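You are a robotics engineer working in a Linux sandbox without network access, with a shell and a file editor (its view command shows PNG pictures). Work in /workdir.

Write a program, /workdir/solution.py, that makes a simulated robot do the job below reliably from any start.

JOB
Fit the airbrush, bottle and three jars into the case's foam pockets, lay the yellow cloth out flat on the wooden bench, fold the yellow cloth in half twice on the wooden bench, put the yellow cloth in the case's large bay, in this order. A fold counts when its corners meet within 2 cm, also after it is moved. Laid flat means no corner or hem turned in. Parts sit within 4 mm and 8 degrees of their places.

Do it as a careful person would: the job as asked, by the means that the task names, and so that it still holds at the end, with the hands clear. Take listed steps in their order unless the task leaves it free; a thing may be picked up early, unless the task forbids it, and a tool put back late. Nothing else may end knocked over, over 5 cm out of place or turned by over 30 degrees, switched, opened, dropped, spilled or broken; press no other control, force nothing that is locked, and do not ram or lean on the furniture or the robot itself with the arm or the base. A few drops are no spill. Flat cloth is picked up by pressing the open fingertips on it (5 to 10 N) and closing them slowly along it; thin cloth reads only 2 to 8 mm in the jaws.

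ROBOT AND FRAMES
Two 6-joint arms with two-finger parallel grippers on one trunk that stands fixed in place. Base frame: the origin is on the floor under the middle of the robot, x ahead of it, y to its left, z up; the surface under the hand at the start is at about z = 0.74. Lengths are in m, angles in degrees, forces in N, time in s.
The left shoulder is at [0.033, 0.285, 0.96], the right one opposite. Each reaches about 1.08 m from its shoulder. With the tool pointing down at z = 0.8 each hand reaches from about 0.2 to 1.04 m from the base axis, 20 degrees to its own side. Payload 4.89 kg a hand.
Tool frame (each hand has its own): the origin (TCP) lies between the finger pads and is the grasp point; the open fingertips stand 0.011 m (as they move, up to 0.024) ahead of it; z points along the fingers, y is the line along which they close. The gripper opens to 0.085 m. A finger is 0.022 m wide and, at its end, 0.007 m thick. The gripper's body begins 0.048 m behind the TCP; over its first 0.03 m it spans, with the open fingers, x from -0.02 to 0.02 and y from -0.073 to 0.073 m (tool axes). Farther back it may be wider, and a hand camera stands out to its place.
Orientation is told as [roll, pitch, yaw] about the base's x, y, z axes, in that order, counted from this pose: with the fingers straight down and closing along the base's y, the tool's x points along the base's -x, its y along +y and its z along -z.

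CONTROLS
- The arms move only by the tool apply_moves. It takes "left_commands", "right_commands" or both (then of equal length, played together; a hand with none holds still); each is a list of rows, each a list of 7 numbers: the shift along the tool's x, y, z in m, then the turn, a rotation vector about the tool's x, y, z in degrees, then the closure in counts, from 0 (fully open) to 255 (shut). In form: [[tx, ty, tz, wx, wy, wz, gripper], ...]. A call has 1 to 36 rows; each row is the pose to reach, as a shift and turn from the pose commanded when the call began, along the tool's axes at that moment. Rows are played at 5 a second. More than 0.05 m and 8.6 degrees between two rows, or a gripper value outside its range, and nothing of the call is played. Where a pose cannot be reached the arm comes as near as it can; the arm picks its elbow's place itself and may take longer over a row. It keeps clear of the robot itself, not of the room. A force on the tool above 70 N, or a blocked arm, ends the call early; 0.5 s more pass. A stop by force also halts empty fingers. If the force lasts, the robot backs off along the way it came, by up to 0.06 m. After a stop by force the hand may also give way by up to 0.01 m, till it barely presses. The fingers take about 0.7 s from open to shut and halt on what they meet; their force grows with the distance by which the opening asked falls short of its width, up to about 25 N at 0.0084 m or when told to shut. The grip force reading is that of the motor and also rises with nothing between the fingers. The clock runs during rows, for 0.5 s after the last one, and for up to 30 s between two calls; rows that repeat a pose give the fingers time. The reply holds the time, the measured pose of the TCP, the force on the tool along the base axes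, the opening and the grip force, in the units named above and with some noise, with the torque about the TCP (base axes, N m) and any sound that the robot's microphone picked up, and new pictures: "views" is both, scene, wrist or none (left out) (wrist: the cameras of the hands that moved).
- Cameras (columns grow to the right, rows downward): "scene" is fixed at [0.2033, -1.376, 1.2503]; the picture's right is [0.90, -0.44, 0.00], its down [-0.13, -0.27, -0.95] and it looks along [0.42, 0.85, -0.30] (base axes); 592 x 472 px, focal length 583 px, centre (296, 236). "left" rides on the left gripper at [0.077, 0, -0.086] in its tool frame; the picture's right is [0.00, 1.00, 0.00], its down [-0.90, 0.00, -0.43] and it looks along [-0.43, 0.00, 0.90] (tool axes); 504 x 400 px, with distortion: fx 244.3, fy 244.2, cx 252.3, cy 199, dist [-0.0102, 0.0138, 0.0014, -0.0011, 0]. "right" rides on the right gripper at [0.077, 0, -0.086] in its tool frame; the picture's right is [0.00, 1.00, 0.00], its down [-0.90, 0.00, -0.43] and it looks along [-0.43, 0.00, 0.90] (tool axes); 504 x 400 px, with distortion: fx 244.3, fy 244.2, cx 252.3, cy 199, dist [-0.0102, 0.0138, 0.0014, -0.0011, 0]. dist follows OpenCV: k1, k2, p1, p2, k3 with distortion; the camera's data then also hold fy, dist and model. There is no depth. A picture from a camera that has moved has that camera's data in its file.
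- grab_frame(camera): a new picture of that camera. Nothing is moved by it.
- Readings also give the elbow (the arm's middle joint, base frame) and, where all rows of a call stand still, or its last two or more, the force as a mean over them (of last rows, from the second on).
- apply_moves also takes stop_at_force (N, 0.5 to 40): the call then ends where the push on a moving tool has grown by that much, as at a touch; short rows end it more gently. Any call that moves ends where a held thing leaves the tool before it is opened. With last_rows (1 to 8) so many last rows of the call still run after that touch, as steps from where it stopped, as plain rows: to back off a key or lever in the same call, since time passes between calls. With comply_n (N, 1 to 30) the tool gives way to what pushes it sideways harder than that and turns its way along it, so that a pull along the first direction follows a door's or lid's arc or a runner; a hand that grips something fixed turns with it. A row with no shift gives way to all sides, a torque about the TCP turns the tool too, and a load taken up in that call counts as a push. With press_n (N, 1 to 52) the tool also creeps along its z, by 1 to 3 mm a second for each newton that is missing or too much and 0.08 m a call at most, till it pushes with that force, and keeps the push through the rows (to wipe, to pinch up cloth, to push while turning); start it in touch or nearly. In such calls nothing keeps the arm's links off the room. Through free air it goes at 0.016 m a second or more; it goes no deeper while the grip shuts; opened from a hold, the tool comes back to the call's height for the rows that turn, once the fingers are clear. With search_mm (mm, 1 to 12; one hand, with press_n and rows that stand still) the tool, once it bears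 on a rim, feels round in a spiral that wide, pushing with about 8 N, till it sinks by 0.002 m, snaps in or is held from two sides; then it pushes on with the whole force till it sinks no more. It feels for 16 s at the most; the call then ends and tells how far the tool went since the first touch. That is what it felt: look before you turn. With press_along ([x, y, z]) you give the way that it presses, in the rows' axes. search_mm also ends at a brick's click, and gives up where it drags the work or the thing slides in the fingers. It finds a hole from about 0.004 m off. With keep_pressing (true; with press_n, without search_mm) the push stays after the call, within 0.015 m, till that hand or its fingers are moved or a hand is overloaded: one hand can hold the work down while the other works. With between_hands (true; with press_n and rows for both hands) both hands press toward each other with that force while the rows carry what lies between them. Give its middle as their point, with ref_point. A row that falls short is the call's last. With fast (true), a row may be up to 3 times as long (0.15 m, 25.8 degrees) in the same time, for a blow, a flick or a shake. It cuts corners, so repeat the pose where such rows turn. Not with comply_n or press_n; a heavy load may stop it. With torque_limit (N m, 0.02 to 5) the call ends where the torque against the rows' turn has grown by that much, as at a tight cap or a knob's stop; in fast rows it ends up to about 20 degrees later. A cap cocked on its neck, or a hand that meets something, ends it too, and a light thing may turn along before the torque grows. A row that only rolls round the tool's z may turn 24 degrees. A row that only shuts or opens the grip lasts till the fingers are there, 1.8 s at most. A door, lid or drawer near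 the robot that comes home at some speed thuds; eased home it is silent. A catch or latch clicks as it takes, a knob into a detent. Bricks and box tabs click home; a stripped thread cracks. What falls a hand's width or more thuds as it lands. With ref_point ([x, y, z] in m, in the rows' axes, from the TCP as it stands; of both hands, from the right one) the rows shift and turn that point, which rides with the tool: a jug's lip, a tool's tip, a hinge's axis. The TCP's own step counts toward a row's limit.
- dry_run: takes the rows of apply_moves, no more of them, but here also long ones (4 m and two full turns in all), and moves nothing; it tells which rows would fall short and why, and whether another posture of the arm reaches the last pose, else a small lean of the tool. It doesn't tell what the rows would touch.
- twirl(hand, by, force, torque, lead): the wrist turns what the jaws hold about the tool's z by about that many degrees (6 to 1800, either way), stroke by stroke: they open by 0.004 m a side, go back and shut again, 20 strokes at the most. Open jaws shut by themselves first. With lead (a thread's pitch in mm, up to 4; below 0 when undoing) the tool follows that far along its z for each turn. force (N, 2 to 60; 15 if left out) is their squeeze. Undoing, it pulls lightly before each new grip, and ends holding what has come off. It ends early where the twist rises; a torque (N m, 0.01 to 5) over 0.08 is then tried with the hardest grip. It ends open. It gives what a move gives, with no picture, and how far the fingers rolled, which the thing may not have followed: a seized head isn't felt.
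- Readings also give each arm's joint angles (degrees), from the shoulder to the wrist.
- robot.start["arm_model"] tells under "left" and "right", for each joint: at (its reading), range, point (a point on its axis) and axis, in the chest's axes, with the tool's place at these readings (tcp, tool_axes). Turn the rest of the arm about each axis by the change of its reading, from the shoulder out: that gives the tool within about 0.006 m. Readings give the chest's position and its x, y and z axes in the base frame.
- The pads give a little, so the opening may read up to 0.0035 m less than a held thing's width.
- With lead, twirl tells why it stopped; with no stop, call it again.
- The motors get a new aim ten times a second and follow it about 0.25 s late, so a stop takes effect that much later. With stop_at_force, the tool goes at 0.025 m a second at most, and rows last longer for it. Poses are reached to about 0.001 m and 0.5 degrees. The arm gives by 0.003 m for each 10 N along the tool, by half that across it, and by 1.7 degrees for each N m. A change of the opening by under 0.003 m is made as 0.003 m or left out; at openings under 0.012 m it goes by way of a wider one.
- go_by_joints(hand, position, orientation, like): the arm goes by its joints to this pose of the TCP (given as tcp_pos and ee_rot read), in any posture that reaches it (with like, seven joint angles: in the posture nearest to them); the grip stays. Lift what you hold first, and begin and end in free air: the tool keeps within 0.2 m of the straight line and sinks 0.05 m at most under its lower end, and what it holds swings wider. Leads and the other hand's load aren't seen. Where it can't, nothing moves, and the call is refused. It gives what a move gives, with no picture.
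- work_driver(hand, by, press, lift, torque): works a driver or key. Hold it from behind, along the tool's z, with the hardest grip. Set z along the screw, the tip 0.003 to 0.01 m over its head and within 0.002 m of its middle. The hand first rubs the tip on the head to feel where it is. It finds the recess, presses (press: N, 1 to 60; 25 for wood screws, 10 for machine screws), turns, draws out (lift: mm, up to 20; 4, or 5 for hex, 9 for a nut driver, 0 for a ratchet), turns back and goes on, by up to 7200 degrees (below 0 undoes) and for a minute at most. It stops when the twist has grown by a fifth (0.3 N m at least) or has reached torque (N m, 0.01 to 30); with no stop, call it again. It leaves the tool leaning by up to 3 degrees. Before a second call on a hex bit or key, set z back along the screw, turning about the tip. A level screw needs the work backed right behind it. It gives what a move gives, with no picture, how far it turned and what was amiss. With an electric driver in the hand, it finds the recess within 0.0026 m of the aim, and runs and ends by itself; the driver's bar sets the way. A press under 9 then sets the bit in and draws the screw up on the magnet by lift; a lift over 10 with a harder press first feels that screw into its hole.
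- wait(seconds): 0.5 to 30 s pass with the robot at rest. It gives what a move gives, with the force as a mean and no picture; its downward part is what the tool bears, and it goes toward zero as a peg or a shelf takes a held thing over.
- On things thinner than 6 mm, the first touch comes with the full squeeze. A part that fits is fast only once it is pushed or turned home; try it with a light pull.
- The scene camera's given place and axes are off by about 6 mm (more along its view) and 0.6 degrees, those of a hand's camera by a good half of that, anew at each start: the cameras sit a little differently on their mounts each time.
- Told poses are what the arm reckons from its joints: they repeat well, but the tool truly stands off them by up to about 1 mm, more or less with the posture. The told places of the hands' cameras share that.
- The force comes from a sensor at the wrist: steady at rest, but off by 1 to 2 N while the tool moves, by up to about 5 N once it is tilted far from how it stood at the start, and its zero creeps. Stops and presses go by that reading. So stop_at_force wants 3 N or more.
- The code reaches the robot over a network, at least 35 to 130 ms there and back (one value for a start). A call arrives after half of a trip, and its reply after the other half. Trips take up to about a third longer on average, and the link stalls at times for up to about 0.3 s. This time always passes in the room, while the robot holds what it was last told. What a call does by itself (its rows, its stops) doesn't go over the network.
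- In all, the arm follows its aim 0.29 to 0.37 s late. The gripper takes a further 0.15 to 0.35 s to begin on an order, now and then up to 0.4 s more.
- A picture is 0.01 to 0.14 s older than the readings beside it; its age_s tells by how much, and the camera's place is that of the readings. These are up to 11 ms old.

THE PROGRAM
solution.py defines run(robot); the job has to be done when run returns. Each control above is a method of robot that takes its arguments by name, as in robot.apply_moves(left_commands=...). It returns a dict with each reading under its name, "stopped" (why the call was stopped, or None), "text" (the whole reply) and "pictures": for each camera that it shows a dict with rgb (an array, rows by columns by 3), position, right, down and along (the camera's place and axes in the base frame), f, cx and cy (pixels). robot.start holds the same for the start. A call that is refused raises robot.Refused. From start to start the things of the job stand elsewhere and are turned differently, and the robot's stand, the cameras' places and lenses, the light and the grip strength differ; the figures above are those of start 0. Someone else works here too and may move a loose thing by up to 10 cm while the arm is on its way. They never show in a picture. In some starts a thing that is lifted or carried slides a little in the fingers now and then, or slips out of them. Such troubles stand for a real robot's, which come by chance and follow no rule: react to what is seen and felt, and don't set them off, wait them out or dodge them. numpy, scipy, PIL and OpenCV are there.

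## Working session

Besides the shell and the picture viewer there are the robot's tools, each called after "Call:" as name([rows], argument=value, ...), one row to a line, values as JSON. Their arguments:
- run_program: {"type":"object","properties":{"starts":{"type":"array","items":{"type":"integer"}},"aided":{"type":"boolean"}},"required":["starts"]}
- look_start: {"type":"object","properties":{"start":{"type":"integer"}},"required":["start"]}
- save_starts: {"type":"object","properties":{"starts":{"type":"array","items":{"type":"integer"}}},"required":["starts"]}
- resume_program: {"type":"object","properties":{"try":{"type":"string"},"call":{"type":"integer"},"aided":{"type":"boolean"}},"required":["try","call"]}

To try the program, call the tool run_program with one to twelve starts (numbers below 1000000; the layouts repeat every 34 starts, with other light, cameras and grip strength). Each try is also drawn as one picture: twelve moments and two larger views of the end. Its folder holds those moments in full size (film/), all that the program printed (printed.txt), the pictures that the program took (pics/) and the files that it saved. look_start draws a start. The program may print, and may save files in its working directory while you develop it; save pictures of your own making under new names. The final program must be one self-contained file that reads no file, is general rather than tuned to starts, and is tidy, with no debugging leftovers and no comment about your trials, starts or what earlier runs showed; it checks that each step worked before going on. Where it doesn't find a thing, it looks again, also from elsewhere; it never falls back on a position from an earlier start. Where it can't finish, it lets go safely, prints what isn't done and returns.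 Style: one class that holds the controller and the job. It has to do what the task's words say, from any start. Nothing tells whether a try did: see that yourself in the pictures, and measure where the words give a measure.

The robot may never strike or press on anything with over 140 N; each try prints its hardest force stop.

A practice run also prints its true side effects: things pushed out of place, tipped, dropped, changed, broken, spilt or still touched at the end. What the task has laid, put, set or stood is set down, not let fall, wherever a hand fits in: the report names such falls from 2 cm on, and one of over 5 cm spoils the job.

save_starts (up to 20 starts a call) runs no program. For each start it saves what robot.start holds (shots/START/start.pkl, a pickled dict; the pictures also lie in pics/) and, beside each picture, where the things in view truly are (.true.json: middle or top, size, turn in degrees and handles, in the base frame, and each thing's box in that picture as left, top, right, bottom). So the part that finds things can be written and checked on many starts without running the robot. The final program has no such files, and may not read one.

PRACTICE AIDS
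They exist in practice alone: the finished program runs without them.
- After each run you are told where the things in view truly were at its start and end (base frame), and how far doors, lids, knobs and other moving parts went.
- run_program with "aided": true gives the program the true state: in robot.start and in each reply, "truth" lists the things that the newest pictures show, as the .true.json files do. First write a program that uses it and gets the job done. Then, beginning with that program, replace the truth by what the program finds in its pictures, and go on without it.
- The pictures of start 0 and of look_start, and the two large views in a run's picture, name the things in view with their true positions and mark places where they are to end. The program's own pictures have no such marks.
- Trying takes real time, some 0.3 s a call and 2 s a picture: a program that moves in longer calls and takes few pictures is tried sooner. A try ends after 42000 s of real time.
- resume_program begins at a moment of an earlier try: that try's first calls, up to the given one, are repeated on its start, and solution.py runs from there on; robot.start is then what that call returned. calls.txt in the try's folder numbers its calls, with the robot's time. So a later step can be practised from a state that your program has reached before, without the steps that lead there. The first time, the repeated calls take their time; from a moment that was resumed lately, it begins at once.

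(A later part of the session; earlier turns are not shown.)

```bash
cd /workdir; cat src/70_air* src/75_lay*
```

```text
    # ------------------------------------------------------------------ the cloth in the air

    def side_poses(self, hand, point, pitches):
        """Headings and axes in which a hand may come at a hanging point, the easiest first."""
        ahead = heading(point - self.arms[hand].base)
        for swing, pitch in itertools.product((0, 15, -15, 30, -30, 45, 60), pitches):
            course = ahead - self.side(hand) * swing
            yield toward(course), tool(0, pitch, course)

    def station(self, holder):
        """A place high over free bench to hang the cloth, and a pose from which the other hand sees it there."""
        hand = OTHER[holder]
        grid = self.bench_grid(0.02)
        grid = grid[self.within_reach(holder, grid, 0.36, 0.69) & self.within_reach(hand, grid, 0.55, 0.9)]
        merit = np.minimum(self.free(grid, 0.02), 0.14) + np.minimum(self.free(grid, 0.05, edge=False), 0.17) - 0.15 * np.abs(grid[:, 1] + 0.1 * self.side(hand))
        for spot in grid[np.argsort(-merit)]:
            place = spot + HANG_HEIGHT * UP
            if self.room(holder, place, tool(yaw=-90 * self.side(holder)), margin=3.0) < 0:
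                continue
            for course, R in self.side_poses(hand, place, (-62, -52)):
                p = spot + 0.22 * UP - 0.29 * course - R @ CAMERA_PLACE
                if self.room(hand, p, R) > 0.02:
                    return place, (p, R)
        raise Trouble("there is no room to hang the cloth up")

    def keep_hold(self, hands):
        if not all(self.opening(hand) > HOLDS_CLOTH for hand in hands):
            raise Trouble("the cloth has slipped out of the jaws")

    def find_tip(self, holder):
        """Hangs the cloth up and spins it before the other hand's camera; gives its lowest corner in the holder's axes."""
        hand = OTHER[holder]
        place, viewpoint = self.station(holder)
        spins = [tool(yaw=heading(place - self.arms[holder].base) - self.side(holder) * spin) for spin in (145, 100, 55, 10)]
        p, R = self.pose(hand)
        self.closure[hand] = 0
        self.move({holder: [self.pose(holder), (place, spins[0])], hand: [(p + [0, 0.05 * self.side(hand), 0], R), viewpoint]}, turn_speed=42)
        self.cloth_at = at_height(place, self.top)
        self.rest(1.0)
        views = []
        for R in spins:
            self.go(holder, place, R, turn_speed=42)
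            self.keep_hold([holder])
            views.append(in_tool_axes(self.look(hand), self.pose(holder)))
        tip = hanging_tip(views, 0.022)
        if tip is None or not 0.12 < tip.length < 0.5:
            raise Trouble("the hanging cloth isn't to be seen")
        return tip

    def take_tip(self, holder, tip):
        """The free hand comes at the hanging corner edge-on and takes it by its faces; False where it misses."""
        hand, p = OTHER[holder], self.pose(holder)[0]
        best = None
        for order, (course, axes) in enumerate(self.side_poses(hand, p, (-70, -60))):
            for way, height in itertools.product((tip.along, -tip.along), (0.14, 0.11, 0.17, 0.22)):
                yaw = heading(course) - heading(TOOL_DOWN @ way)
                place, spun = at_height(p, self.top + height + tip.grip[2]), tool(yaw=yaw)
                target = place + spun @ tip.grip
                before = target - 0.095 * course
                gap = min(self.room(holder, place, spun, margin=2.0), self.room(hand, target, axes), self.room(hand, before, axes, margin=6.0))
                merit = min(gap, 0.02) - 2e-4 * order - 5e-5 * abs(wrap(yaw + 90 * self.side(holder))) - 0.1 * max(way @ tip.grip, 0)
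                if best is None or merit > best[0]:
                    best = (merit, place, spun, target, before, axes)
        _, place, spun, target, before, axes = best
        self.move({holder: [(place, spun)], hand: [(before, axes)]}, turn_speed=40)
        self.rest(1.0)
        self.go(hand, target, axes, speed=0.12)
        self.jaws([hand], 0.0, rows=2)
        if self.opening(hand) > HOLDS_CLOTH:
            return True
        self.jaws([hand], FULL_OPENING)
        self.go(hand, before)
        return False

    def level_hands(self, low, goals):
        """Swings the hand that holds the lower end up round the other one, till both are at their goals."""
        high = OTHER[low]
        start = {hand: self.pose(hand) for hand in HANDS}
        first, last = start[low][0] - start[high][0], goals[low][0] - goals[high][0]
        ways = {hand: self.between(hand, start[hand], goals[hand])[0] for hand in HANDS}
        targets = {hand: [] for hand in HANDS}
        for t in (0.25, 0.5, 0.75, 1.0):
            p, R = ways[high](t)
            line = unit(unit(first) * np.cos(t * np.pi / 2) + unit(last) * np.sin(t * np.pi / 2))
            targets[high].append((p, R))
            targets[low].append((p + line * (norm(first) + t * (norm(last) - norm(first)) - 0.02 * np.sin(t * np.pi)),
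                                 ways[low](t)[1]))
        return self.move(targets, speed=0.2, turn_speed=42)

    def abreast(self, middle, span):
        """Both hands side by side and pointing down, their cameras outward."""
        return {hand: (middle + [0, self.side(hand) * span / 2, 0], tool(yaw=-90 * self.side(hand))) for hand in HANDS}

    def span(self):
        return norm(self.pose("left")[0] - self.pose("right")[0])

    def stretch(self):
        """Draws the cloth taut between the hands, gently."""
        for rows in (9, 8, 8, 8):
            self.keep_hold(HANDS)
            (p, R), span = self.pose("left"), self.span()
            self.play({"left": [(p, R)] * rows}, press_n=3, press_along=[float(v) for v in R.T @ unit(p - self.pose("right")[0])])
            if self.span() < span + 0.012:
                break
        self.keep_hold(HANDS)

    def find_diagonal(self, holder):
        """Passes the hanging cloth from hand to hand, by its lowest corner, till the hands hold two opposite corners."""
        by_corner = False
        for _ in range(7):
            tip = self.find_tip(holder)
            if self.take_tip(holder, tip):
                self.level_hands(OTHER[holder], self.abreast(self.cloth_at + 0.38 * UP, max(self.span() - 0.025, 0.17)))
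                if by_corner and tip.length > 0.38 and min(map(self.opening, HANDS)) > HOLDS_CLOTH:
                    return self.stretch()
                if self.opening(OTHER[holder]) > HOLDS_CLOTH:
                    self.jaws([holder], FULL_OPENING, rows=2)
                    holder, by_corner = OTHER[holder], True
        raise Trouble("the cloth's corners weren't found")

    # ------------------------------------------------------------------ pinching and laying

    def footing(self, place, R, opening):
        """The pose in which fingers that come down at a place meet something, and how far a fingertip is off the ground then."""
        points = at_height(place, 0) + finger_points(opening) @ R.T
        boxes = [box for name, box in self.boxes.items() if name not in ("case", "shirt")] + case_boxes(self.case)
        z = max(self.top - points[:, 2].min(), *((box.top - points[:, 2])[outside(box, points) < 0.003].max(initial=0) for box in boxes))
        fingertips = place + np.outer([1, -1], R[:, 1]) * (opening + 0.007) / 2
        return (at_height(place, z), R), z - finger_reach(opening) - self.ground(fingertips).min()

    def grip_choices(self, places, opening, level=True):
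        """Poses for hands that close along given directions at given places, the roomiest first."""
        found = []
        for flips in itertools.product((-90, 90), repeat=len(places)):
            stands = {hand: self.footing(p, tool(yaw=heading(closing) + flip), opening) for (hand, (p, closing)), flip in zip(places.items(), flips)}
            grips = {hand: pose for hand, (pose, _) in stands.items()}
            between = self.apart(self.others_parked(grips))
            if min(between, *(self.room(hand, *lifted(grips[hand], z), margin=2.0) for hand in grips for z in (0, 0.13))) > 0.004:
                if not level or all(off < 0.001 for _, off in stands.values()):
                    roll = sum(max(abs(self.posture(hand, *grips[hand]).joints[5]) - 100, 0) for hand in grips)
                    found.append((min(between, 0.1) - 0.001 * roll, grips))
        return [grips for _, grips in sorted(found, key=lambda entry: -entry[0])]

    def press(self, hands, force):
        self.play({hand: [self.pose(hand)] * 6 for hand in hands}, press_n=force)

    def touch_down(self, grips, opening, force):
        """Sets open fingertips on the cloth."""
        self.come({hand: lifted(pose, 0.025) for hand, pose in grips.items()}, opening)
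        self.move({hand: [lifted(pose, 0.006)] for hand, pose in grips.items()}, speed=0.025, stop_at_force=6)
        self.press(grips, force)

    def rub(self, hands, openings, shift, force, rows):
        """Takes the jaws from one opening to another and the hands along, with the fingertips pressed down all the while."""
        shares = np.clip(np.arange(rows + 2) / rows, 0, 1)
        widths = np.interp(shares, [0, 1], openings)
        ways = [(t, finger_reach(openings[0]) - finger_reach(width)) for t, width in zip(shares, widths)]
        self.play({hand: [(self.pose(hand)[0] + t * shift + sink * self.pose(hand)[1][:, 2], self.pose(hand)[1]) for t, sink in ways[:1] + ways[:-1]]
                   for hand in hands}, {hand: [self.counts(width) for width in widths] for hand in hands}, press_n=force)

    def pinch(self, grips, opening, force=8, drift=0.0):
        """Pinches the lying cloth and lifts it a little; False where a hand has got none."""
        self.touch_down(grips, opening, force)
        self.rub(grips, (opening, 0.0), drift, force, self.pinch_rows)
        self.shift(list(grips), 0.025 * UP, speed=0.06)
        return all(HOLDS_CLOTH < self.opening(hand) < 0.014 for hand in grips)

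    pinch_rows = 10
    outer_only = False

    def land(self, hands, back=0.0):
        """Lowers shut fingers onto the cloth that they hold, moving back over the last of the way."""
        ways = {}
        for hand in hands:
            p, R = self.pose(hand)
            z = self.ground(p, 0.012) + FINGER_REACH + 0.005
            ways[hand] = [(at_height(p, min(p[2], z + 0.026)), R), (at_height(p + back, z), R)]
        self.move(ways, speed=0.05)

    def unpinch(self, hands):
        """Undoes a pinch that went wrong."""
        self.land(hands)
        self.press(hands, 5)
        self.rub(hands, (0.0, PINCH), 0.0, 5, 4)
        self.rise(hands)

    def smooth_out(self, out):
        """Sets the held hem down, pointing toward out, and draws its pleats flat."""
        self.land(HANDS, -0.025 * out)
        if self.outer_only:
            self.move({hand: [leaned(self.pose(hand), 0.0, out, 7)] for hand in HANDS})
        self.press(HANDS, 4 if self.outer_only else 6)
        self.rub(HANDS, (0.0, 0.062), 0.076 * out, 4 if self.outer_only else 6, 11)
        self.rise(HANDS)

    def release(self, hands, out, opening=0.044):
        """Lets the laid cloth go, the hands moving toward out so that the fingers behind don't rub over it."""
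        share = np.linspace(0, 1, 5)[[1, 2, 3, 4, 4]]
        self.play({hand: [(self.pose(hand)[0] + t * opening / 2 * out, self.pose(hand)[1]) for t in share] for hand in hands},
                  {hand: [self.counts(min(1.5 * t, 1) * opening) for t in share] for hand in hands})
        self.rise(hands)

    @staticmethod
    def in_frame(poses, facing):
        """Poses as seen from their middle, looking in a direction."""
        frame, middle = turn(UP, facing), np.mean([p for p, _ in poses.values()], axis=0)
        return {hand: (frame.T @ (p - middle) * [1, 1, 0], frame.T @ R) for hand, (p, R) in poses.items()}

    def drag_way(self, lay):
        """Waypoints that lay down cloth hanging so deep under the fingers, trailing as they move out to their end."""
        frame, depth, touch = turn(UP, lay.out), lay.depth, lay.depth + FINGER_REACH
        steps = [(-depth - lay.slide, touch + 0.03, lay.lean), (-depth - lay.slide + 0.005, touch + 0.012, lay.lean),
                 (-depth, touch - 0.02, lay.lean), (-0.02, lay.height + 0.008, 0), (0.0, lay.height, 0)]
        return {hand: [(at_height(lay.end + frame @ (p + [x, 0, 0]), self.ground(lay.end + frame @ p, 0.015) + z),
                        frame @ turn([0, 1, 0], lean) @ R) for x, z, lean in steps] for hand, (p, R) in lay.hold.items()}

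    def plan_lay(self, holds, outline, depth, final=True, slide=0.07, height=0.032, course=0):
        """Finds where to lay the cloth; or None.

        Each way to hold it gives the hands' poses and the heading in which it may be dragged from them. The outline is
        seen from the hands' middle, looking that way. Unless the lay is final, the cloth may lie on the board."""
        grid, found = self.bench_grid(0.0125), []
        off_all, off_tall, off_tall_on_way = self.free_map(), self.free_map(0.02), self.free_map(0.02, edge=False)
        for (grips, facing), out in itertools.product(holds, range(-180, 180, 10)):
            hold, frame, ends = self.in_frame(grips, facing), turn(UP, out), grid
            if abs(wrap(out - facing)) > 125 or (len(hold) == 2 and unit(frame @ hold["left"][0])[1] < -0.01):
                continue
            for hand, (p, _) in hold.items():
                ends = ends[self.within_reach(hand, ends + frame @ (p + [0.05, 0, 0]), 0.31, 0.9)
                            & self.within_reach(hand, ends + frame @ (p - [depth + slide, 0, 0]), 0.3, 0.92)]
            lying = ends[:, None] + outline @ frame.T
            clear = off_all(lying).min(axis=1)
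            gap = np.minimum(clear if final else off_tall(lying).min(axis=1), off_tall_on_way(lying - slide * toward(out)).min(axis=1) + 0.02)
            merit = (np.minimum(gap, 0.04) + 0.1 * np.minimum(clear, 0.08) + 0.2 * np.minimum(off_all(lying - 0.09 * toward(out)).min(axis=1), 0)
                     - (0.008 + course / 3000) * abs(np.sin(np.radians(out - course))) - 4e-5 * abs(wrap(out - facing))
                     - 0.03 * np.linalg.norm(lying.mean(axis=1)[:, :2] - [0.62, 0], axis=1))
            found += [(merit[k] - 1e-4 * lean, Record(grips=grips, hold=hold, end=ends[k], out=out, swing=wrap(out - facing), gap=gap[k], depth=depth,
                                                      slide=slide, height=height, lean=lean))
                      for k in np.argsort(-merit)[:15:3] for lean in (0, 22)]
        return next((lay for _, lay in sorted(found, key=lambda entry: -entry[0])[:120] if self.can_lay(lay)), None)

    def can_lay(self, lay):
        rows = {hand: [lifted(lay.grips[hand], 0.03), *points, lifted((points[-1][0] + 0.05 * toward(lay.out), points[-1][1]), 0.12)]
                for hand, points in self.drag_way(lay).items()}
        return self.leeway({hand: rows.get(hand, [self.park(hand)] * 7) for hand in HANDS}) > 0.006

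    def carry_to(self, goals):
        """Carries the cloth to where the hands are at their goals, turning two hands as one."""
        if len(goals) == 1:
            return self.move({hand: [goal] for hand, goal in goals.items()}, speed=0.13, turn_speed=30)
        start = {hand: self.pose(hand) for hand in HANDS}
        middles = [(poses["left"][0] + poses["right"][0]) / 2 for poses in (start, goals)]
        lines = [poses["left"][0] - poses["right"][0] for poses in (start, goals)]
        swing = wrap(heading(lines[1]) - heading(lines[0]))
        ways = {hand: Rotation.from_matrix(start[hand][1].T @ turn(UP, -swing) @ goals[hand][1]).as_rotvec() for hand in HANDS}
        targets = {hand: [] for hand in HANDS}
        for t in np.linspace(0, 1, 2 + int(abs(swing) / 15))[1:]:
            line = toward(heading(lines[0]) + t * swing) * (norm(lines[0]) + t * (norm(lines[1]) - norm(lines[0])))
            for hand in HANDS:
                targets[hand].append((middles[0] + t * (middles[1] - middles[0]) + self.side(hand) * line / 2,
                                      turn(UP, t * swing) @ start[hand][1] @ Rotation.from_rotvec(t * ways[hand]).as_matrix()))
        return self.move(targets, speed=0.16, turn_speed=34)

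    def drag(self, lay):
        """Lays the hanging cloth down."""
        points = self.drag_way(lay)
        self.carry_to({hand: way[0] for hand, way in points.items()})
        self.cloth_at = lay.end - lay.depth / 2 * toward(lay.out)
        self.keep_hold(points)
        self.move({hand: way[1:] for hand, way in points.items()}, speed=0.11)
        self.keep_hold(points)
```

```bash
cd /workdir; cat src/80_cloth* src/dev.py exp/c7.py
```

```text
    # ------------------------------------------------------------------ laying the cloth out flat

    def bite(self, shape):
        """Takes the cloth by a lobe of it and lifts it; gives the hand."""
        inner = shape.inner[::37]
        depth = np.linalg.norm(inner[:, None] - shape.rim[::5], axis=2).min(axis=1)
        merit = np.linalg.norm(inner - shape.middle, axis=1) - 3 * np.maximum(0.028 - depth, 0) + np.minimum(self.free(inner, 0.02), 0.06)
        for point in self.bitten[-3:] + [tip.p for tip in tips(shape) if roughness(tip) < 0.012]:
            merit -= 0.08 * (np.linalg.norm(inner - point, axis=1) < 0.05)
        for level, p in itertools.product((True, False), inner[np.argsort(-merit)[:40:2]]):
            for hand in sorted(HANDS, key=lambda hand: abs(norm(p - self.arms[hand].base) - 0.6)):
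                for grips in self.grip_choices({hand: (p, np.cross(UP, unit(p - shape.middle)))}, 0.06, level):
                    self.bitten.append(p)
                    if not self.pinch(grips, 0.06, 7):
                        raise Trouble("the jaws missed the cloth")
                    self.move({hand: [self.within_arms({hand: lifted(grips[hand], 0.26)})[hand]]})
                    return hand
        raise Trouble("the cloth is out of reach")

    def open_out(self, shape):
        """Lays the crumpled cloth down as a triangle, keeps one end in hand, and spreads it by that end and a free corner."""
        self.find_diagonal(self.bite(shape))
        grips = {hand: self.pose(hand) for hand in HANDS}
        outline = rim_of([(0.02, 0.235), (0.02, -0.235), (-0.25, -0.05), (-0.25, 0.05)])
        lay = self.plan_lay([(grips, 0), (grips, 180)], outline, 0.22, final=False)
        if lay is None:
            raise Trouble("there is no room to lay the cloth down")
        self.drag(lay)
        apex = lay.end - 0.22 * toward(lay.out)
        hand = min(HANDS, key=lambda hand: abs(norm((apex - self.arms[hand].base)[:2]) - 0.6))
        self.holding = OTHER[hand]
        self.release([hand], toward(lay.out))
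        held = Record(p=at_height(self.pose(self.holding)[0], 0))
        for _ in range(3):
            self.cloth_at = (2 * apex + self.pose(hand)[0]) / 3
            shape = self.see_cloth(0.33, looks=1)
            corners = [tip for tip in tips(shape) if 0.21 < norm(tip.p - held.p) < 0.355 and tip.angle > 55]
            if not any(self.spread({hand: tip, self.holding: held}, shape, 0.29) for tip in sorted(corners, key=roughness)):
                break
            if not self.holding:
                return
        raise Trouble("no free corner of the cloth was to be had")

    def best_sides(self, shape, crosswise=False):
        """The sides by which to take the nearly open cloth, the best first: whole hems across from what is amiss."""
        found = sides(shape)
        amiss = lambda side: min([0.06] + [other.fault for other in found if other.inward @ side.inward < -0.7])
        rank = lambda side: side.fault - 0.15 * amiss(side) - 0.002 * side.inward @ self.led + 0.02 * crosswise * abs(side.inward @ self.led)
        return sorted((side for side in found if side.fault < 0.1), key=rank)

    @staticmethod
    def by_hands(ends):
        """The ways to share two places out between the hands."""
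        return [dict(zip(HANDS, pair)) for pair in sorted((ends, ends[::-1]), key=lambda pair: pair[1].p[1] - pair[0].p[1])
                if unit(pair[0].p - pair[1].p)[1] > -0.3]

    def lay_again(self, shape, crosswise=False):
        """Spreads the nearly open cloth anew; False where no two corners are fit for that."""
        return any(self.spread(corners, shape, 0.27) for side in self.best_sides(shape, crosswise) for corners in self.by_hands(side.ends))

    def tug(self, shape, side):
        """Slides the cloth along by one hem, so that what is tucked under at its other end rolls out; False where there is no room."""
        line = np.cross(UP, side.inward)
        on_hem = lambda tip: tip.p + 0.007 * side.inward + 0.036 * line * np.sign(line @ (side.middle - tip.p))
        clear = min(self.free(shape.rim).min(), 0) - 0.003
        for pull, corners in itertools.product((0.1, 0.08, 0.06), self.by_hands(side.ends)):
            shift = -pull * side.inward
            if self.free(shape.rim + shift).min() > clear:
                for grips in self.grip_choices({hand: (on_hem(tip), line) for hand, tip in corners.items()}, 0.04):
                    if self.leeway({hand: [(p + t * shift + z * UP, R) for t, z in ((0.5, 0), (1, 0), (1, 0.13))] for hand, (p, R) in grips.items()}) > 0.004:
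                        self.touch_down(grips, 0.04, 5)
                        self.rub(HANDS, (0.04, 0.04), shift, 5, 8)
                        self.cloth_at = self.cloth_at + shift
                        return True
        return False

    def spread(self, corners, shape, depth):
        """Lifts the cloth by two neighbouring corners and lays it out trailing; False where the hands have no room for that."""
        line = unit(corners["left"].p - corners["right"].p)
        inward = np.cross(UP, line) * np.sign(np.cross(UP, line) @ (shape.middle - corners["left"].p))
        places = {}
        for hand in self.idle():
            along, across = sorted((turn(UP, way) @ -corners[hand].out for way in (45, -45)), key=lambda side: side @ inward)
            places[hand] = corners[hand].p + SIDE_IN * along + (HEM_IN + PINCH / 2) * across, across
        choices = [{**{hand: self.pose(hand) for hand in HANDS}, **grips} for grips in self.grip_choices(places, PINCH)[:2]]
        holds = [({hand: squared(pose, line) for hand, pose in grips.items()}, heading(-inward)) for grips in choices]
        lay = self.plan_lay(holds, oblong(depth - 0.03, CLOTH_SIDE, CLOTH_SIDE), depth, slide=0.05, height=0.07)
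        if lay is None or lay.gap < -0.025:
            return False
        grips = choices[[hold is lay.grips for hold, _ in holds].index(True)]
        if not self.pinch({hand: grips[hand] for hand in places}, PINCH):
            self.unpinch(list(places))
            return True
        self.holding = None
        start = {hand: way[0] for hand, way in self.drag_way(lay).items()}
        onward = ((start["left"][0] + start["right"][0] - grips["left"][0] - grips["right"][0]) / 2 + 0.14 * inward) / 2
        steps = [self.within_arms({hand: (at_height(p + shift, self.top + z), R) for hand, (p, R) in lay.grips.items()})
                 for shift, z in ((0.08 * inward, 0.17), (onward, depth + 0.03))]
        self.move({hand: [step[hand] for step in steps] for hand in HANDS}, speed=0.17)
        self.carry_to(start)
        if len(places) == 1 or norm(corners["left"].p - corners["right"].p) < CLOTH_SIDE - 0.005:
            self.stretch()
        lay.hold = {hand: (unit(p) * (self.span() - 0.0005) / 2, R) for hand, (p, R) in lay.hold.items()}
        self.drag(lay)
        self.led = toward(lay.out)
        self.smooth_out(self.led)
        self.cloth_at = lay.end - 0.075 * self.led
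        return True

    # ------------------------------------------------------------------ folding and stowing

    def fold_holds(self, shape, spines):
        """Ways to pinch the cloth at both ends of the line of its next fold, each with the heading in which to lay it then.

        The half that comes to lie on top creeps forward in laying, so the line is set back by a little."""
        box, holds = bounds(shape), []
        for k, way in itertools.product([int(box.size.argmax())] if spines else (0, 1), (1, -1)):
            across, line = way * box.axes[:, k], box.axes[:, 1 - k]
            ends = [Record(out=out, hem=bool(spines) and out @ spines[0] < 0) for out in (line, -line)]
            for end in ends:
                inset = self.hem_in if end.hem else 0.01 if spines else FOLD_IN
                end.p = (halfway(shape, box.middle + (box.size[1 - k] / 2 - FOLD_IN) * end.out, across) + (FOLD_IN - inset) * end.out
                         - self.set_back[len(spines)] * across)
            for pair in self.by_hands(ends):
                for grips in self.grip_choices({hand: (end.p, across) for hand, end in pair.items()}, PINCH)[:1]:
                    holds.append(({hand: leaned(grips[hand], PINCH, end.out, self.hem_lean * end.hem) for hand, end in pair.items()}, heading(across)))
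        return holds

    hem_in, hem_lean, set_back, fold_force = FOLD_IN, 0, (0.002, 0.004), 10

    def fold(self, shape, spines):
        """Lifts the cloth by its middle line and lays it down doubled; gives the sides on which its folds then lie."""
        depth = (CLOTH_SIDE - PINCH) / 2
        lay = self.plan_lay(self.fold_holds(shape, spines), oblong(depth, CLOTH_SIDE / 2, CLOTH_SIDE / (1 + len(spines))), depth,
                            slide=0.06, height=0.031 + 0.003 * len(spines), course=0 if spines else 90)
        if lay is None:
            raise Trouble("the hands have no room to fold the cloth")
        if not self.pinch(lay.grips, PINCH, self.fold_force if spines else 8) or not self.has_layers(spines):
            self.unpinch(HANDS)
            return spines
        self.move({hand: [(at_height(p, self.top + depth + FINGER_REACH + 0.03), R)] for hand, (p, R) in lay.grips.items()}, speed=0.12)
        self.drag(lay)
        self.release(HANDS, toward(lay.out))
        return [turn(UP, lay.swing) @ spine for spine in spines] + [toward(lay.out)]

    def has_layers(self, spines):
        if not spines:
            self.pleat = min(map(self.opening, HANDS))
        return not spines or min(map(self.opening, HANDS)) > self.pleat + 0.0007

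    scoop_in, scoop_lean = 0.03, 5

    def stow(self, shape, spines):
        """Scoops the folded cloth up by its last fold and lays it into the bay; gives the sides on which its folds then lie."""
        box = bounds(shape)
        k = int(np.argmax(np.abs(spines[-1] @ box.axes)))
        way = box.axes[:, k] * np.sign(spines[-1] @ box.axes[:, k])
        opening, depth = self.scoop_in + 0.012, box.size[k] - self.scoop_in
        place = box.middle + (box.size[k] / 2 - self.scoop_in + opening / 2) * way
        self.check_case(self.close_up(self.case[0], self.top + 0.2))
        bay = self.case[0] + self.case[1] @ BAY_MIDDLE
        holds = [{hand: leaned(grips[hand], opening, way, self.scoop_lean)} for hand in HANDS[::-1] for grips in self.grip_choices({hand: (place, way)}, opening)]
        lays = [Record(grips=grips, hold=self.in_frame(grips, heading(way)), out=out, swing=wrap(out - heading(way)), depth=depth, slide=0.035,
                       end=bay + (depth - CLOTH_SIDE / 4 + 0.004) * toward(out), height=0.037, lean=0)
                for grips in holds for out in heading(self.case[1][:, 0]) + np.array([0, 180, 90, 270])]
        crosswise = lambda lay: abs(toward(lay.out) @ self.case[1][:, 1]) > 0.5
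        lay = next(filter(self.can_lay, sorted(lays, key=lambda lay: abs(lay.swing) + 200 * crosswise(lay))), None)
        if lay is None:
            raise Trouble("the hands have no room to carry the cloth to the bay")
        (hand, (p, R)), = lay.grips.items()
        if not self.pinch(lay.grips, opening, 10, -opening / 2 * R[:, 1] * np.sign(R[:, 1] @ way)):
            self.release([hand], way)
            return spines
        start = self.drag_way(lay)[hand][0]
        line = np.linspace(p, start[0], 20)
        height = max(box.top for box in self.boxes.values() if outside(box, line).min() < 0.11) + depth + FINGER_REACH + 0.02
        self.move({hand: [(at_height(p - 0.5 * depth * way, height), R)]}, speed=0.1)
        self.carry_to({hand: (at_height(start[0], height), start[1])})
        self.drag(lay)
        self.release([hand], toward(lay.out), 0.036)
        return [turn(UP, lay.swing) @ spine for spine in spines]

    def in_bay(self, shape):
        return bool(np.all(np.abs(((shape.rim - self.case[0]) @ self.case[1] - BAY_MIDDLE)[:, :2]) < np.array(BAY_SIZE) / 2 + 0.008))

    def flatten(self, shape, lays):
        """One step toward the cloth lying flat: a tug after each lay that left it nearly so, else another lay."""
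        share, best = shape.area / CLOTH_SIDE ** 2, self.best_sides(shape)[:1]
        tug, self.tugged = not self.tugged and share > 0.82 and best and best[0].fault < 0.02, False
        if tug and self.tug(shape, best[0]):
            self.tugged = True
        elif share < 0.66 or not self.lay_again(shape, crosswise=lays > 6):
            self.open_out(shape)

    def put_cloth_away(self):
        """Takes the cloth on, step by step, from whatever state it is seen in."""
        spines, lays = [], 0
        for _ in range(CLOTH_STEPS):
            try:
                if self.cloth_at is None:
                    self.survey()
                    if self.cloth_at is None:
                        break
                shape = self.see_cloth()
                if not neat(shape, len(spines), lays):
                    spines = []
                    lays += 1
                    self.flatten(shape, lays)
                elif len(spines) == 2:
                    if self.in_bay(shape):
                        return
                    spines = self.stow(shape, spines)
                elif self.free(shape.rim).min() > -0.008 or spines or not self.lay_again(shape):
                    spines = self.fold(shape, spines)
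            except Trouble as trouble:
                print("trying again:", trouble)
                self.put_down()
        raise Trouble("the cloth isn't folded in the bay")

    def check_all(self):
        """Looks whether the parts are still in their pockets, and fits in again what isn't."""
        self.boxes = {name: box for name, box in self.boxes.items() if name not in self.packed}
        if not self.check_pockets(range(len(PLACES))):
            self.pack()

    def run(self):
        steps = [("finding the way round", self.calibrate), ("fitting the parts into their pockets", self.pack),
                 ("making room on the bench", self.make_room), ("laying out, folding and stowing the cloth", self.put_cloth_away),
                 ("the last check of the pockets", self.check_all)]
        try:
            while steps:
                steps[0][1]()
                steps.pop(0)
        except (Trouble, self.robot.Refused) as trouble:
            print(f"stopped, since {trouble}; not done:", ", ".join(name for name, _ in steps))
        self.put_down()
        self.travel(self.others_parked({}), brisk=True)


import pickle, time, sys, os, json
LOG = open('dev.txt', 'w', buffering=1)
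PK = open('log2.pkl', 'wb')
_print = print
def say(*a): _print(*a, file=LOG)
def print(*a, **k): say('PRINT', *a); _print(*a, **k)
np.set_printoptions(precision=4, suppress=True, linewidth=200)
mm = lambda v: np.round(1000 * np.asarray(v, float), 1)
class Tap:
    def __init__(s, robot, job): s.r, s.j, s.start, s.Refused, s.n = robot, job, robot.start, robot.Refused, 0; s.spent = {}
    def __getattr__(s, name):
        f = getattr(s.r, name)
        def g(**k):
            s.n += 1; t = time.time()
            if t - s.j.t0 > s.j.limit: raise SystemError('real time is up')
            out = f(**k); s.spent[name] = s.spent.get(name, 0) + time.time() - t
            if name == 'grab_frame': s.j.frame = out
            return out
        return g
class Dev(Job):
    def __init__(s, robot):
        s.log = []; s.t0 = time.time(); s.limit = 1800
        super().__init__(Tap(robot, s))
        s.T = robot.start.get('truth')
    def look(s, camera, tag=''):
        v = super().look(camera)
        s.T = s.frame.get('truth', s.T)
        v.index = len(s.log); tag = tag or ' '.join(sys._getframe(k).f_code.co_name for k in (1, 2, 3) if sys._getframe(k).f_code.co_name[0] != '<')
        tag = tag.replace('look ', '')
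        pic = {k: x for k, x in s.frame['pictures'][camera].items() if k != 'rgb'}
        e = dict(cam=camera, tag=tag, pic=pic, truth=s.frame.get('truth'), mount=s.mount[camera], wood=s.wood.get(camera), call=s.robot.n,
                 reading={k: x for k, x in s.reading.items() if k not in ('pictures', 'text', 'arm_model', 'truth')})
        s.log.append(tag); pickle.dump(e, PK); PK.flush()
        say('  look', v.index, camera, tag, 'call', s.robot.n)
        return v
    def play(s, poses, closures=None, **o):
        lee = s.leeway(poses)
        ok = super().play(poses, closures, **o)
        r = s.reading
        say('   [%d %.0f/%.0f]' % (s.robot.n, r['clock'], time.time() - s.t0), ' | '.join(f"{h[0]} {r[h+'_tcp_pos']} {r[h+'_ee_rot']} w={r[h+'_gripper_width']} F={r[h+'_ft_force']}" + (f" T={r[h+'_torque']}" if 'press_n' in o else '') for h in poses), sys._getframe(1).f_code.co_name, sys._getframe(2).f_code.co_name, 'lee %.3f' % lee, (r['stopped'] or '')[:70],
              *[l[:200] for l in r['text'].split('\n') if 'out of reach' in l or 'sound' in l or 'heard' in l or 'search' in l])
        return ok
    def true(s, name):
        return [o for o in (s.T or []) if o['name'] == name]
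    def versus(s, part):
        T = s.true({'jar': 'mixing jar', 'bottle': 'cleaner bottle', 'airbrush': 'airbrush'}[part.kind.name]); m = middle_of(part)
        txt = f'{part.kind.name} {getattr(part,"score",0):.2f} at {m.round(3)} tilt {degrees_between(part.R[:,2],UP):.0f}'
        if T:
            o = min(T, key=lambda o: norm(m - o['centre'])); txt += f' err {mm(m - o["centre"])} true tilt {o["tilt"]}'
        return txt
    def inspect(s, point):
        f = super().inspect(point); say('INSPECT', point.round(3), [s.versus(p) for p in f]); return f
    def search_parts(s, n):
        super().search_parts(n); say('SEARCH', n, [s.versus(p) for p in s.parts])
    def note_case(s, views, guess, *tries):
        ok = super().note_case(views, guess, *tries); T = s.true('airbrush case')
        say('CASE', ok, *([s.case[0], heading(s.case[1][:, 0])] if ok else []), *([mm(s.case[0][:2] - T[0]['centre'][:2]), round(wrap(heading(s.case[1][:, 0]) - T[0]['yaw']), 1)] if T and ok else [])); return ok
    def take(s, part, grip):
        say('TAKE', s.versus(part), grip.hand, 'slant', grip.slant, 'gap %.3f' % grip.gap); super().take(part, grip); say('TOOK', s.opening(grip.hand))
    def lower(s, hand, pose):
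        d = super().lower(hand, pose); say('LOWER', mm(d), s.force(hand)); return d
    def misfit(s, index, views):
        part = super().misfit(index, views); say('SITS', index, part and s.versus(part)); return part
    def stands_empty(s, index, views):
        e = super().stands_empty(index, views)
        if e: say('EMPTY', index)
        return e
    def corners(s):
        c = s.true('yellow cloth')
        return np.array(c[0]['own_corners']) if c and 'own_corners' in c[0] else None
    def state(s):
        """true measures: sides, diagonals, pair gaps, spread"""
        C = s.corners()
        if C is None: return None
        d = lambda i, k: norm(C[i] - C[k]); sides = np.array([d(i, (i + 1) % 4) for i in range(4)]); diag = np.array([d(0, 2), d(1, 3)])
        pairs = min(sides[[0, 2]], sides[[1, 3]], key=max)
        return Record(C=C, sides=sides, diag=diag, pairs=pairs, spread=max(*sides, *diag), open=s.true('yellow cloth')[0].get('lies_open'))
    def tell(s, tag):
        t = s.state()
        if t: say('TRUE', tag, 'open', t.open, 'sides', mm(t.sides).round(), 'diag', mm(t.diag).round(), 'z', mm(t.C[:, 2] - .74).round())
    def near(s, hands):
        C = s.corners()
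        if C is None: return ''
        out = []
        for h in hands:
            p, R = s.pose(h); k = int(np.linalg.norm(C - p, axis=1).argmin()); out.append(f'{h[0]} c{k} {mm((C[k] - p) @ R).round()} w={mm(s.opening(h))}')
        return ' | '.join(out)
    def see_cloth(s, *a, **k):
        sh = super().see_cloth(*a, **k); b = bounds(sh)
        say('SHAPE', len(s.log) - 1, 'area %.2f sure %.2f' % (sh.area / CLOTH_SIDE ** 2, sh.sure.mean()), 'size', mm(b.size), 'ex %.1f lack %.1f' % (1000 * b.excess, 1000 * b.lack), 'blunt', mm(b.blunt),
            'tips', [(round(t.angle), round(1000 * t.flaw)) for t in tips(sh)])
        s.tell('seen'); return sh
    def find_tip(s, holder):
        t = super().find_tip(holder); C = s.corners(); p, R = s.pose(holder)
        say('TIP', holder, 'len %.3f miss %.3f' % (t.length, t.miss), 'grip', mm(t.grip).round(), 'along %.0f' % heading(t.along), *(['true', mm((C[C[:, 2].argmin()] - p) @ R).round(), s.near([holder])] if C is not None else [])); return t
    def take_tip(s, holder, tip):
        ok = super().take_tip(holder, tip); say('TOOKTIP', ok, [mm(s.opening(h)) for h in HANDS]); return ok
    def stretch(s):
        super().stretch(); say('STRETCH %.3f' % s.span())
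    def pinch(s, grips, opening, force=8, drift=0.0):
        ok = super().pinch(grips, opening, force, drift); s.look(list(grips)[-1], 'pinched')
        say('PINCH', sys._getframe(1).f_code.co_name, ok, [(h[0], mm(g[0][:2]).round().tolist(), round(heading(g[1][:, 1]))) for h, g in grips.items()], s.near(grips)); return ok
    def drag(s, lay):
        say('DRAG', sys._getframe(1).f_code.co_name, list(lay.hold), 'end', lay.end[:2], 'out %.0f swing %.0f lean %d gap %.3f' % (lay.out, lay.swing, lay.lean, getattr(lay, 'gap', 0)))
        s.why = sys._getframe(1).f_code.co_name; super().drag(lay)
        if s.why != 'open_out': s.look(list(lay.hold)[0], 'dragged'); s.tell('dragged')
    def carry_to(s, goals):
        ok = super().carry_to(goals)
        if sys._getframe(1).f_code.co_name == 'drag' and s.why in ('fold', 'stow'): s.look('scene', 'hanging'); s.tell('hanging')
        return ok
    def land(s, hands, back=0.0):
        super().land(hands, back); s.look(hands[0], 'landed')
    def smooth_out(s, out):
        say('SMOOTH outer_only', s.outer_only); super().smooth_out(out)
    def tug(s, shape, side):
        m = s.cloth_at; ok = super().tug(shape, side); say('TUG', ok, 'way %.0f led %.0f fault %.0f by %.0f' % (heading(-side.inward), heading(s.led), 1000 * side.fault, 1000 * norm(s.cloth_at - m))); return ok
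    def spread(s, corners, shape, depth):
        say('SIDES', [(round(heading(-x.inward)), round(1000 * x.fault)) for x in s.best_sides(shape)], 'try', round(heading(corners['left'].p + corners['right'].p - 2 * shape.middle)))
        return super().spread(corners, shape, depth)
    def push(s, name, away):
        m = s.boxes[name].middle; super().push(name, away); say('PUSH', name, mm(s.boxes[name].middle - m))
    def cloth(s, cam='scene', tag=''):
        s.look(cam, tag); c = s.true('yellow cloth')[0]
        say('CLOTH', tag, {k: c[k] for k in c if k not in ('name', 'box', 'corners')})
        return np.array(c['own_corners'])
    def save(s):
        say('TIME', round(time.time() - s.t0), {k: round(v) for k, v in s.robot.spent.items()}, 'cpu', round(time.process_time()), 'pictures', len(s.log))
        import resource; say('MEM', resource.getrusage(0).ru_maxrss // 1000)


def run(robot):
    j = Dev(robot)
    try:
        experiment(j)
    except Exception as e:
        import traceback; say(traceback.format_exc()); print('ERR', repr(e)[:120])
    finally:
        j.save()


import traceback
_neat = neat
def neat(shape, folds, lays):
    seen, t = _neat(shape, folds, lays), JOB.state()
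    good = bool(t) and [np.abs(t.sides - .33).max() < .009 and np.abs(t.diag - .4667).max() < .016, t.pairs.max() < .025, t.spread < .04][folds]
    forced = bool(t) and [lays >= 8 and shape.area > .95 * .1089 and np.abs(t.sides - .33).max() < .02, t.pairs.max() < .04, t.spread < .05][folds]
    say('NEAT', folds, lays, 'seen', seen, 'true', good, 'forced' * bool(forced and not good))
    return seen or good or forced
def experiment(j):
    global JOB; JOB = j; j.limit = 7000
    n = int(os.getcwd().split('start')[-1]); V = STARTS.index(n) if n in STARTS else 0
    count = Record(lay=0, fold=0, stow=0, probe=V >= 6, back=False)
    smooth, fold, stow, flatten, has = j.smooth_out, j.fold, j.stow, j.flatten, j.has_layers
    def my_smooth(out):
        j.outer_only = bool((V + count.lay) % 2); count.lay += 1; smooth(out)
    def my_flatten(shape, lays):
        front = [x for x in sides(shape) if x.inward @ j.led < -.8]
        if j.tugged and count.back and front and shape.area > .9 * .1089:
            count.back = False
            if j.tug(shape, front[0]): return
        flatten(shape, lays); count.back = j.tugged
    def my_fold(shape, spines):
        k = (V + count.fold + count.probe) % 3
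        j.set_back = (0.006 if V % 3 == 1 else 0.002, 0.004)
        j.hem_in, j.hem_lean, j.fold_force = [(FOLD_IN, 0, 10), (0.009, 22, 8), (FOLD_IN, 0, 4)][k]
        if spines: say('FOLDVAR', k, 'probe' * count.probe)
        j.has_layers = lambda sp: has(sp) and not (sp and count.probe)
        out = fold(shape, spines)
        if spines:
            count.fold += not count.probe; count.probe = False
        return out
    def my_stow(shape, spines):
        j.scoop_in, j.scoop_lean = [(.03, 5), (.042, 5), (.03, 0), (.022, 5)][(V + count.stow) % 4]; count.stow += 1
        say('STOWVAR', j.scoop_in, j.scoop_lean); j.spines = stow(shape, spines); return j.spines
    j.smooth_out, j.fold, j.stow, j.flatten = my_smooth, my_fold, my_stow, my_flatten
    j.calibrate()
    try: j.pack()
    except Trouble as t:
        print('pack failed', t); j.put_down()
        for k, part in enumerate(j.parts): j.boxes[f'part{k}'] = part_box(part)
    print('packed', round(j.reading['clock']), round(time.time() - j.t0))
    for k in range(4):
        try:
            if k == 0: j.make_room()
            j.put_cloth_away(); break
        except (SystemError, Trouble): raise
        except Exception: say(traceback.format_exc()); print('bug'); j.put_down()
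    t = j.state(); print('stowed', round(j.reading['clock']), round(time.time() - j.t0), t and mm(t.spread))
    try: j.check_all()
    except Trouble as t: print('check', t)
    j.note_packed()
    for k in range(1, 3):
        if j.state().spread > .035 or time.time() - j.t0 > j.limit - 500: break
        j.stow(j.see_cloth(), j.spines); j.see_cloth(); print('again', mm(j.state().spread))
STARTS = [16, 18, 19, 20, 21, 22, 23, 15, 46, 40, 47, 42]
```

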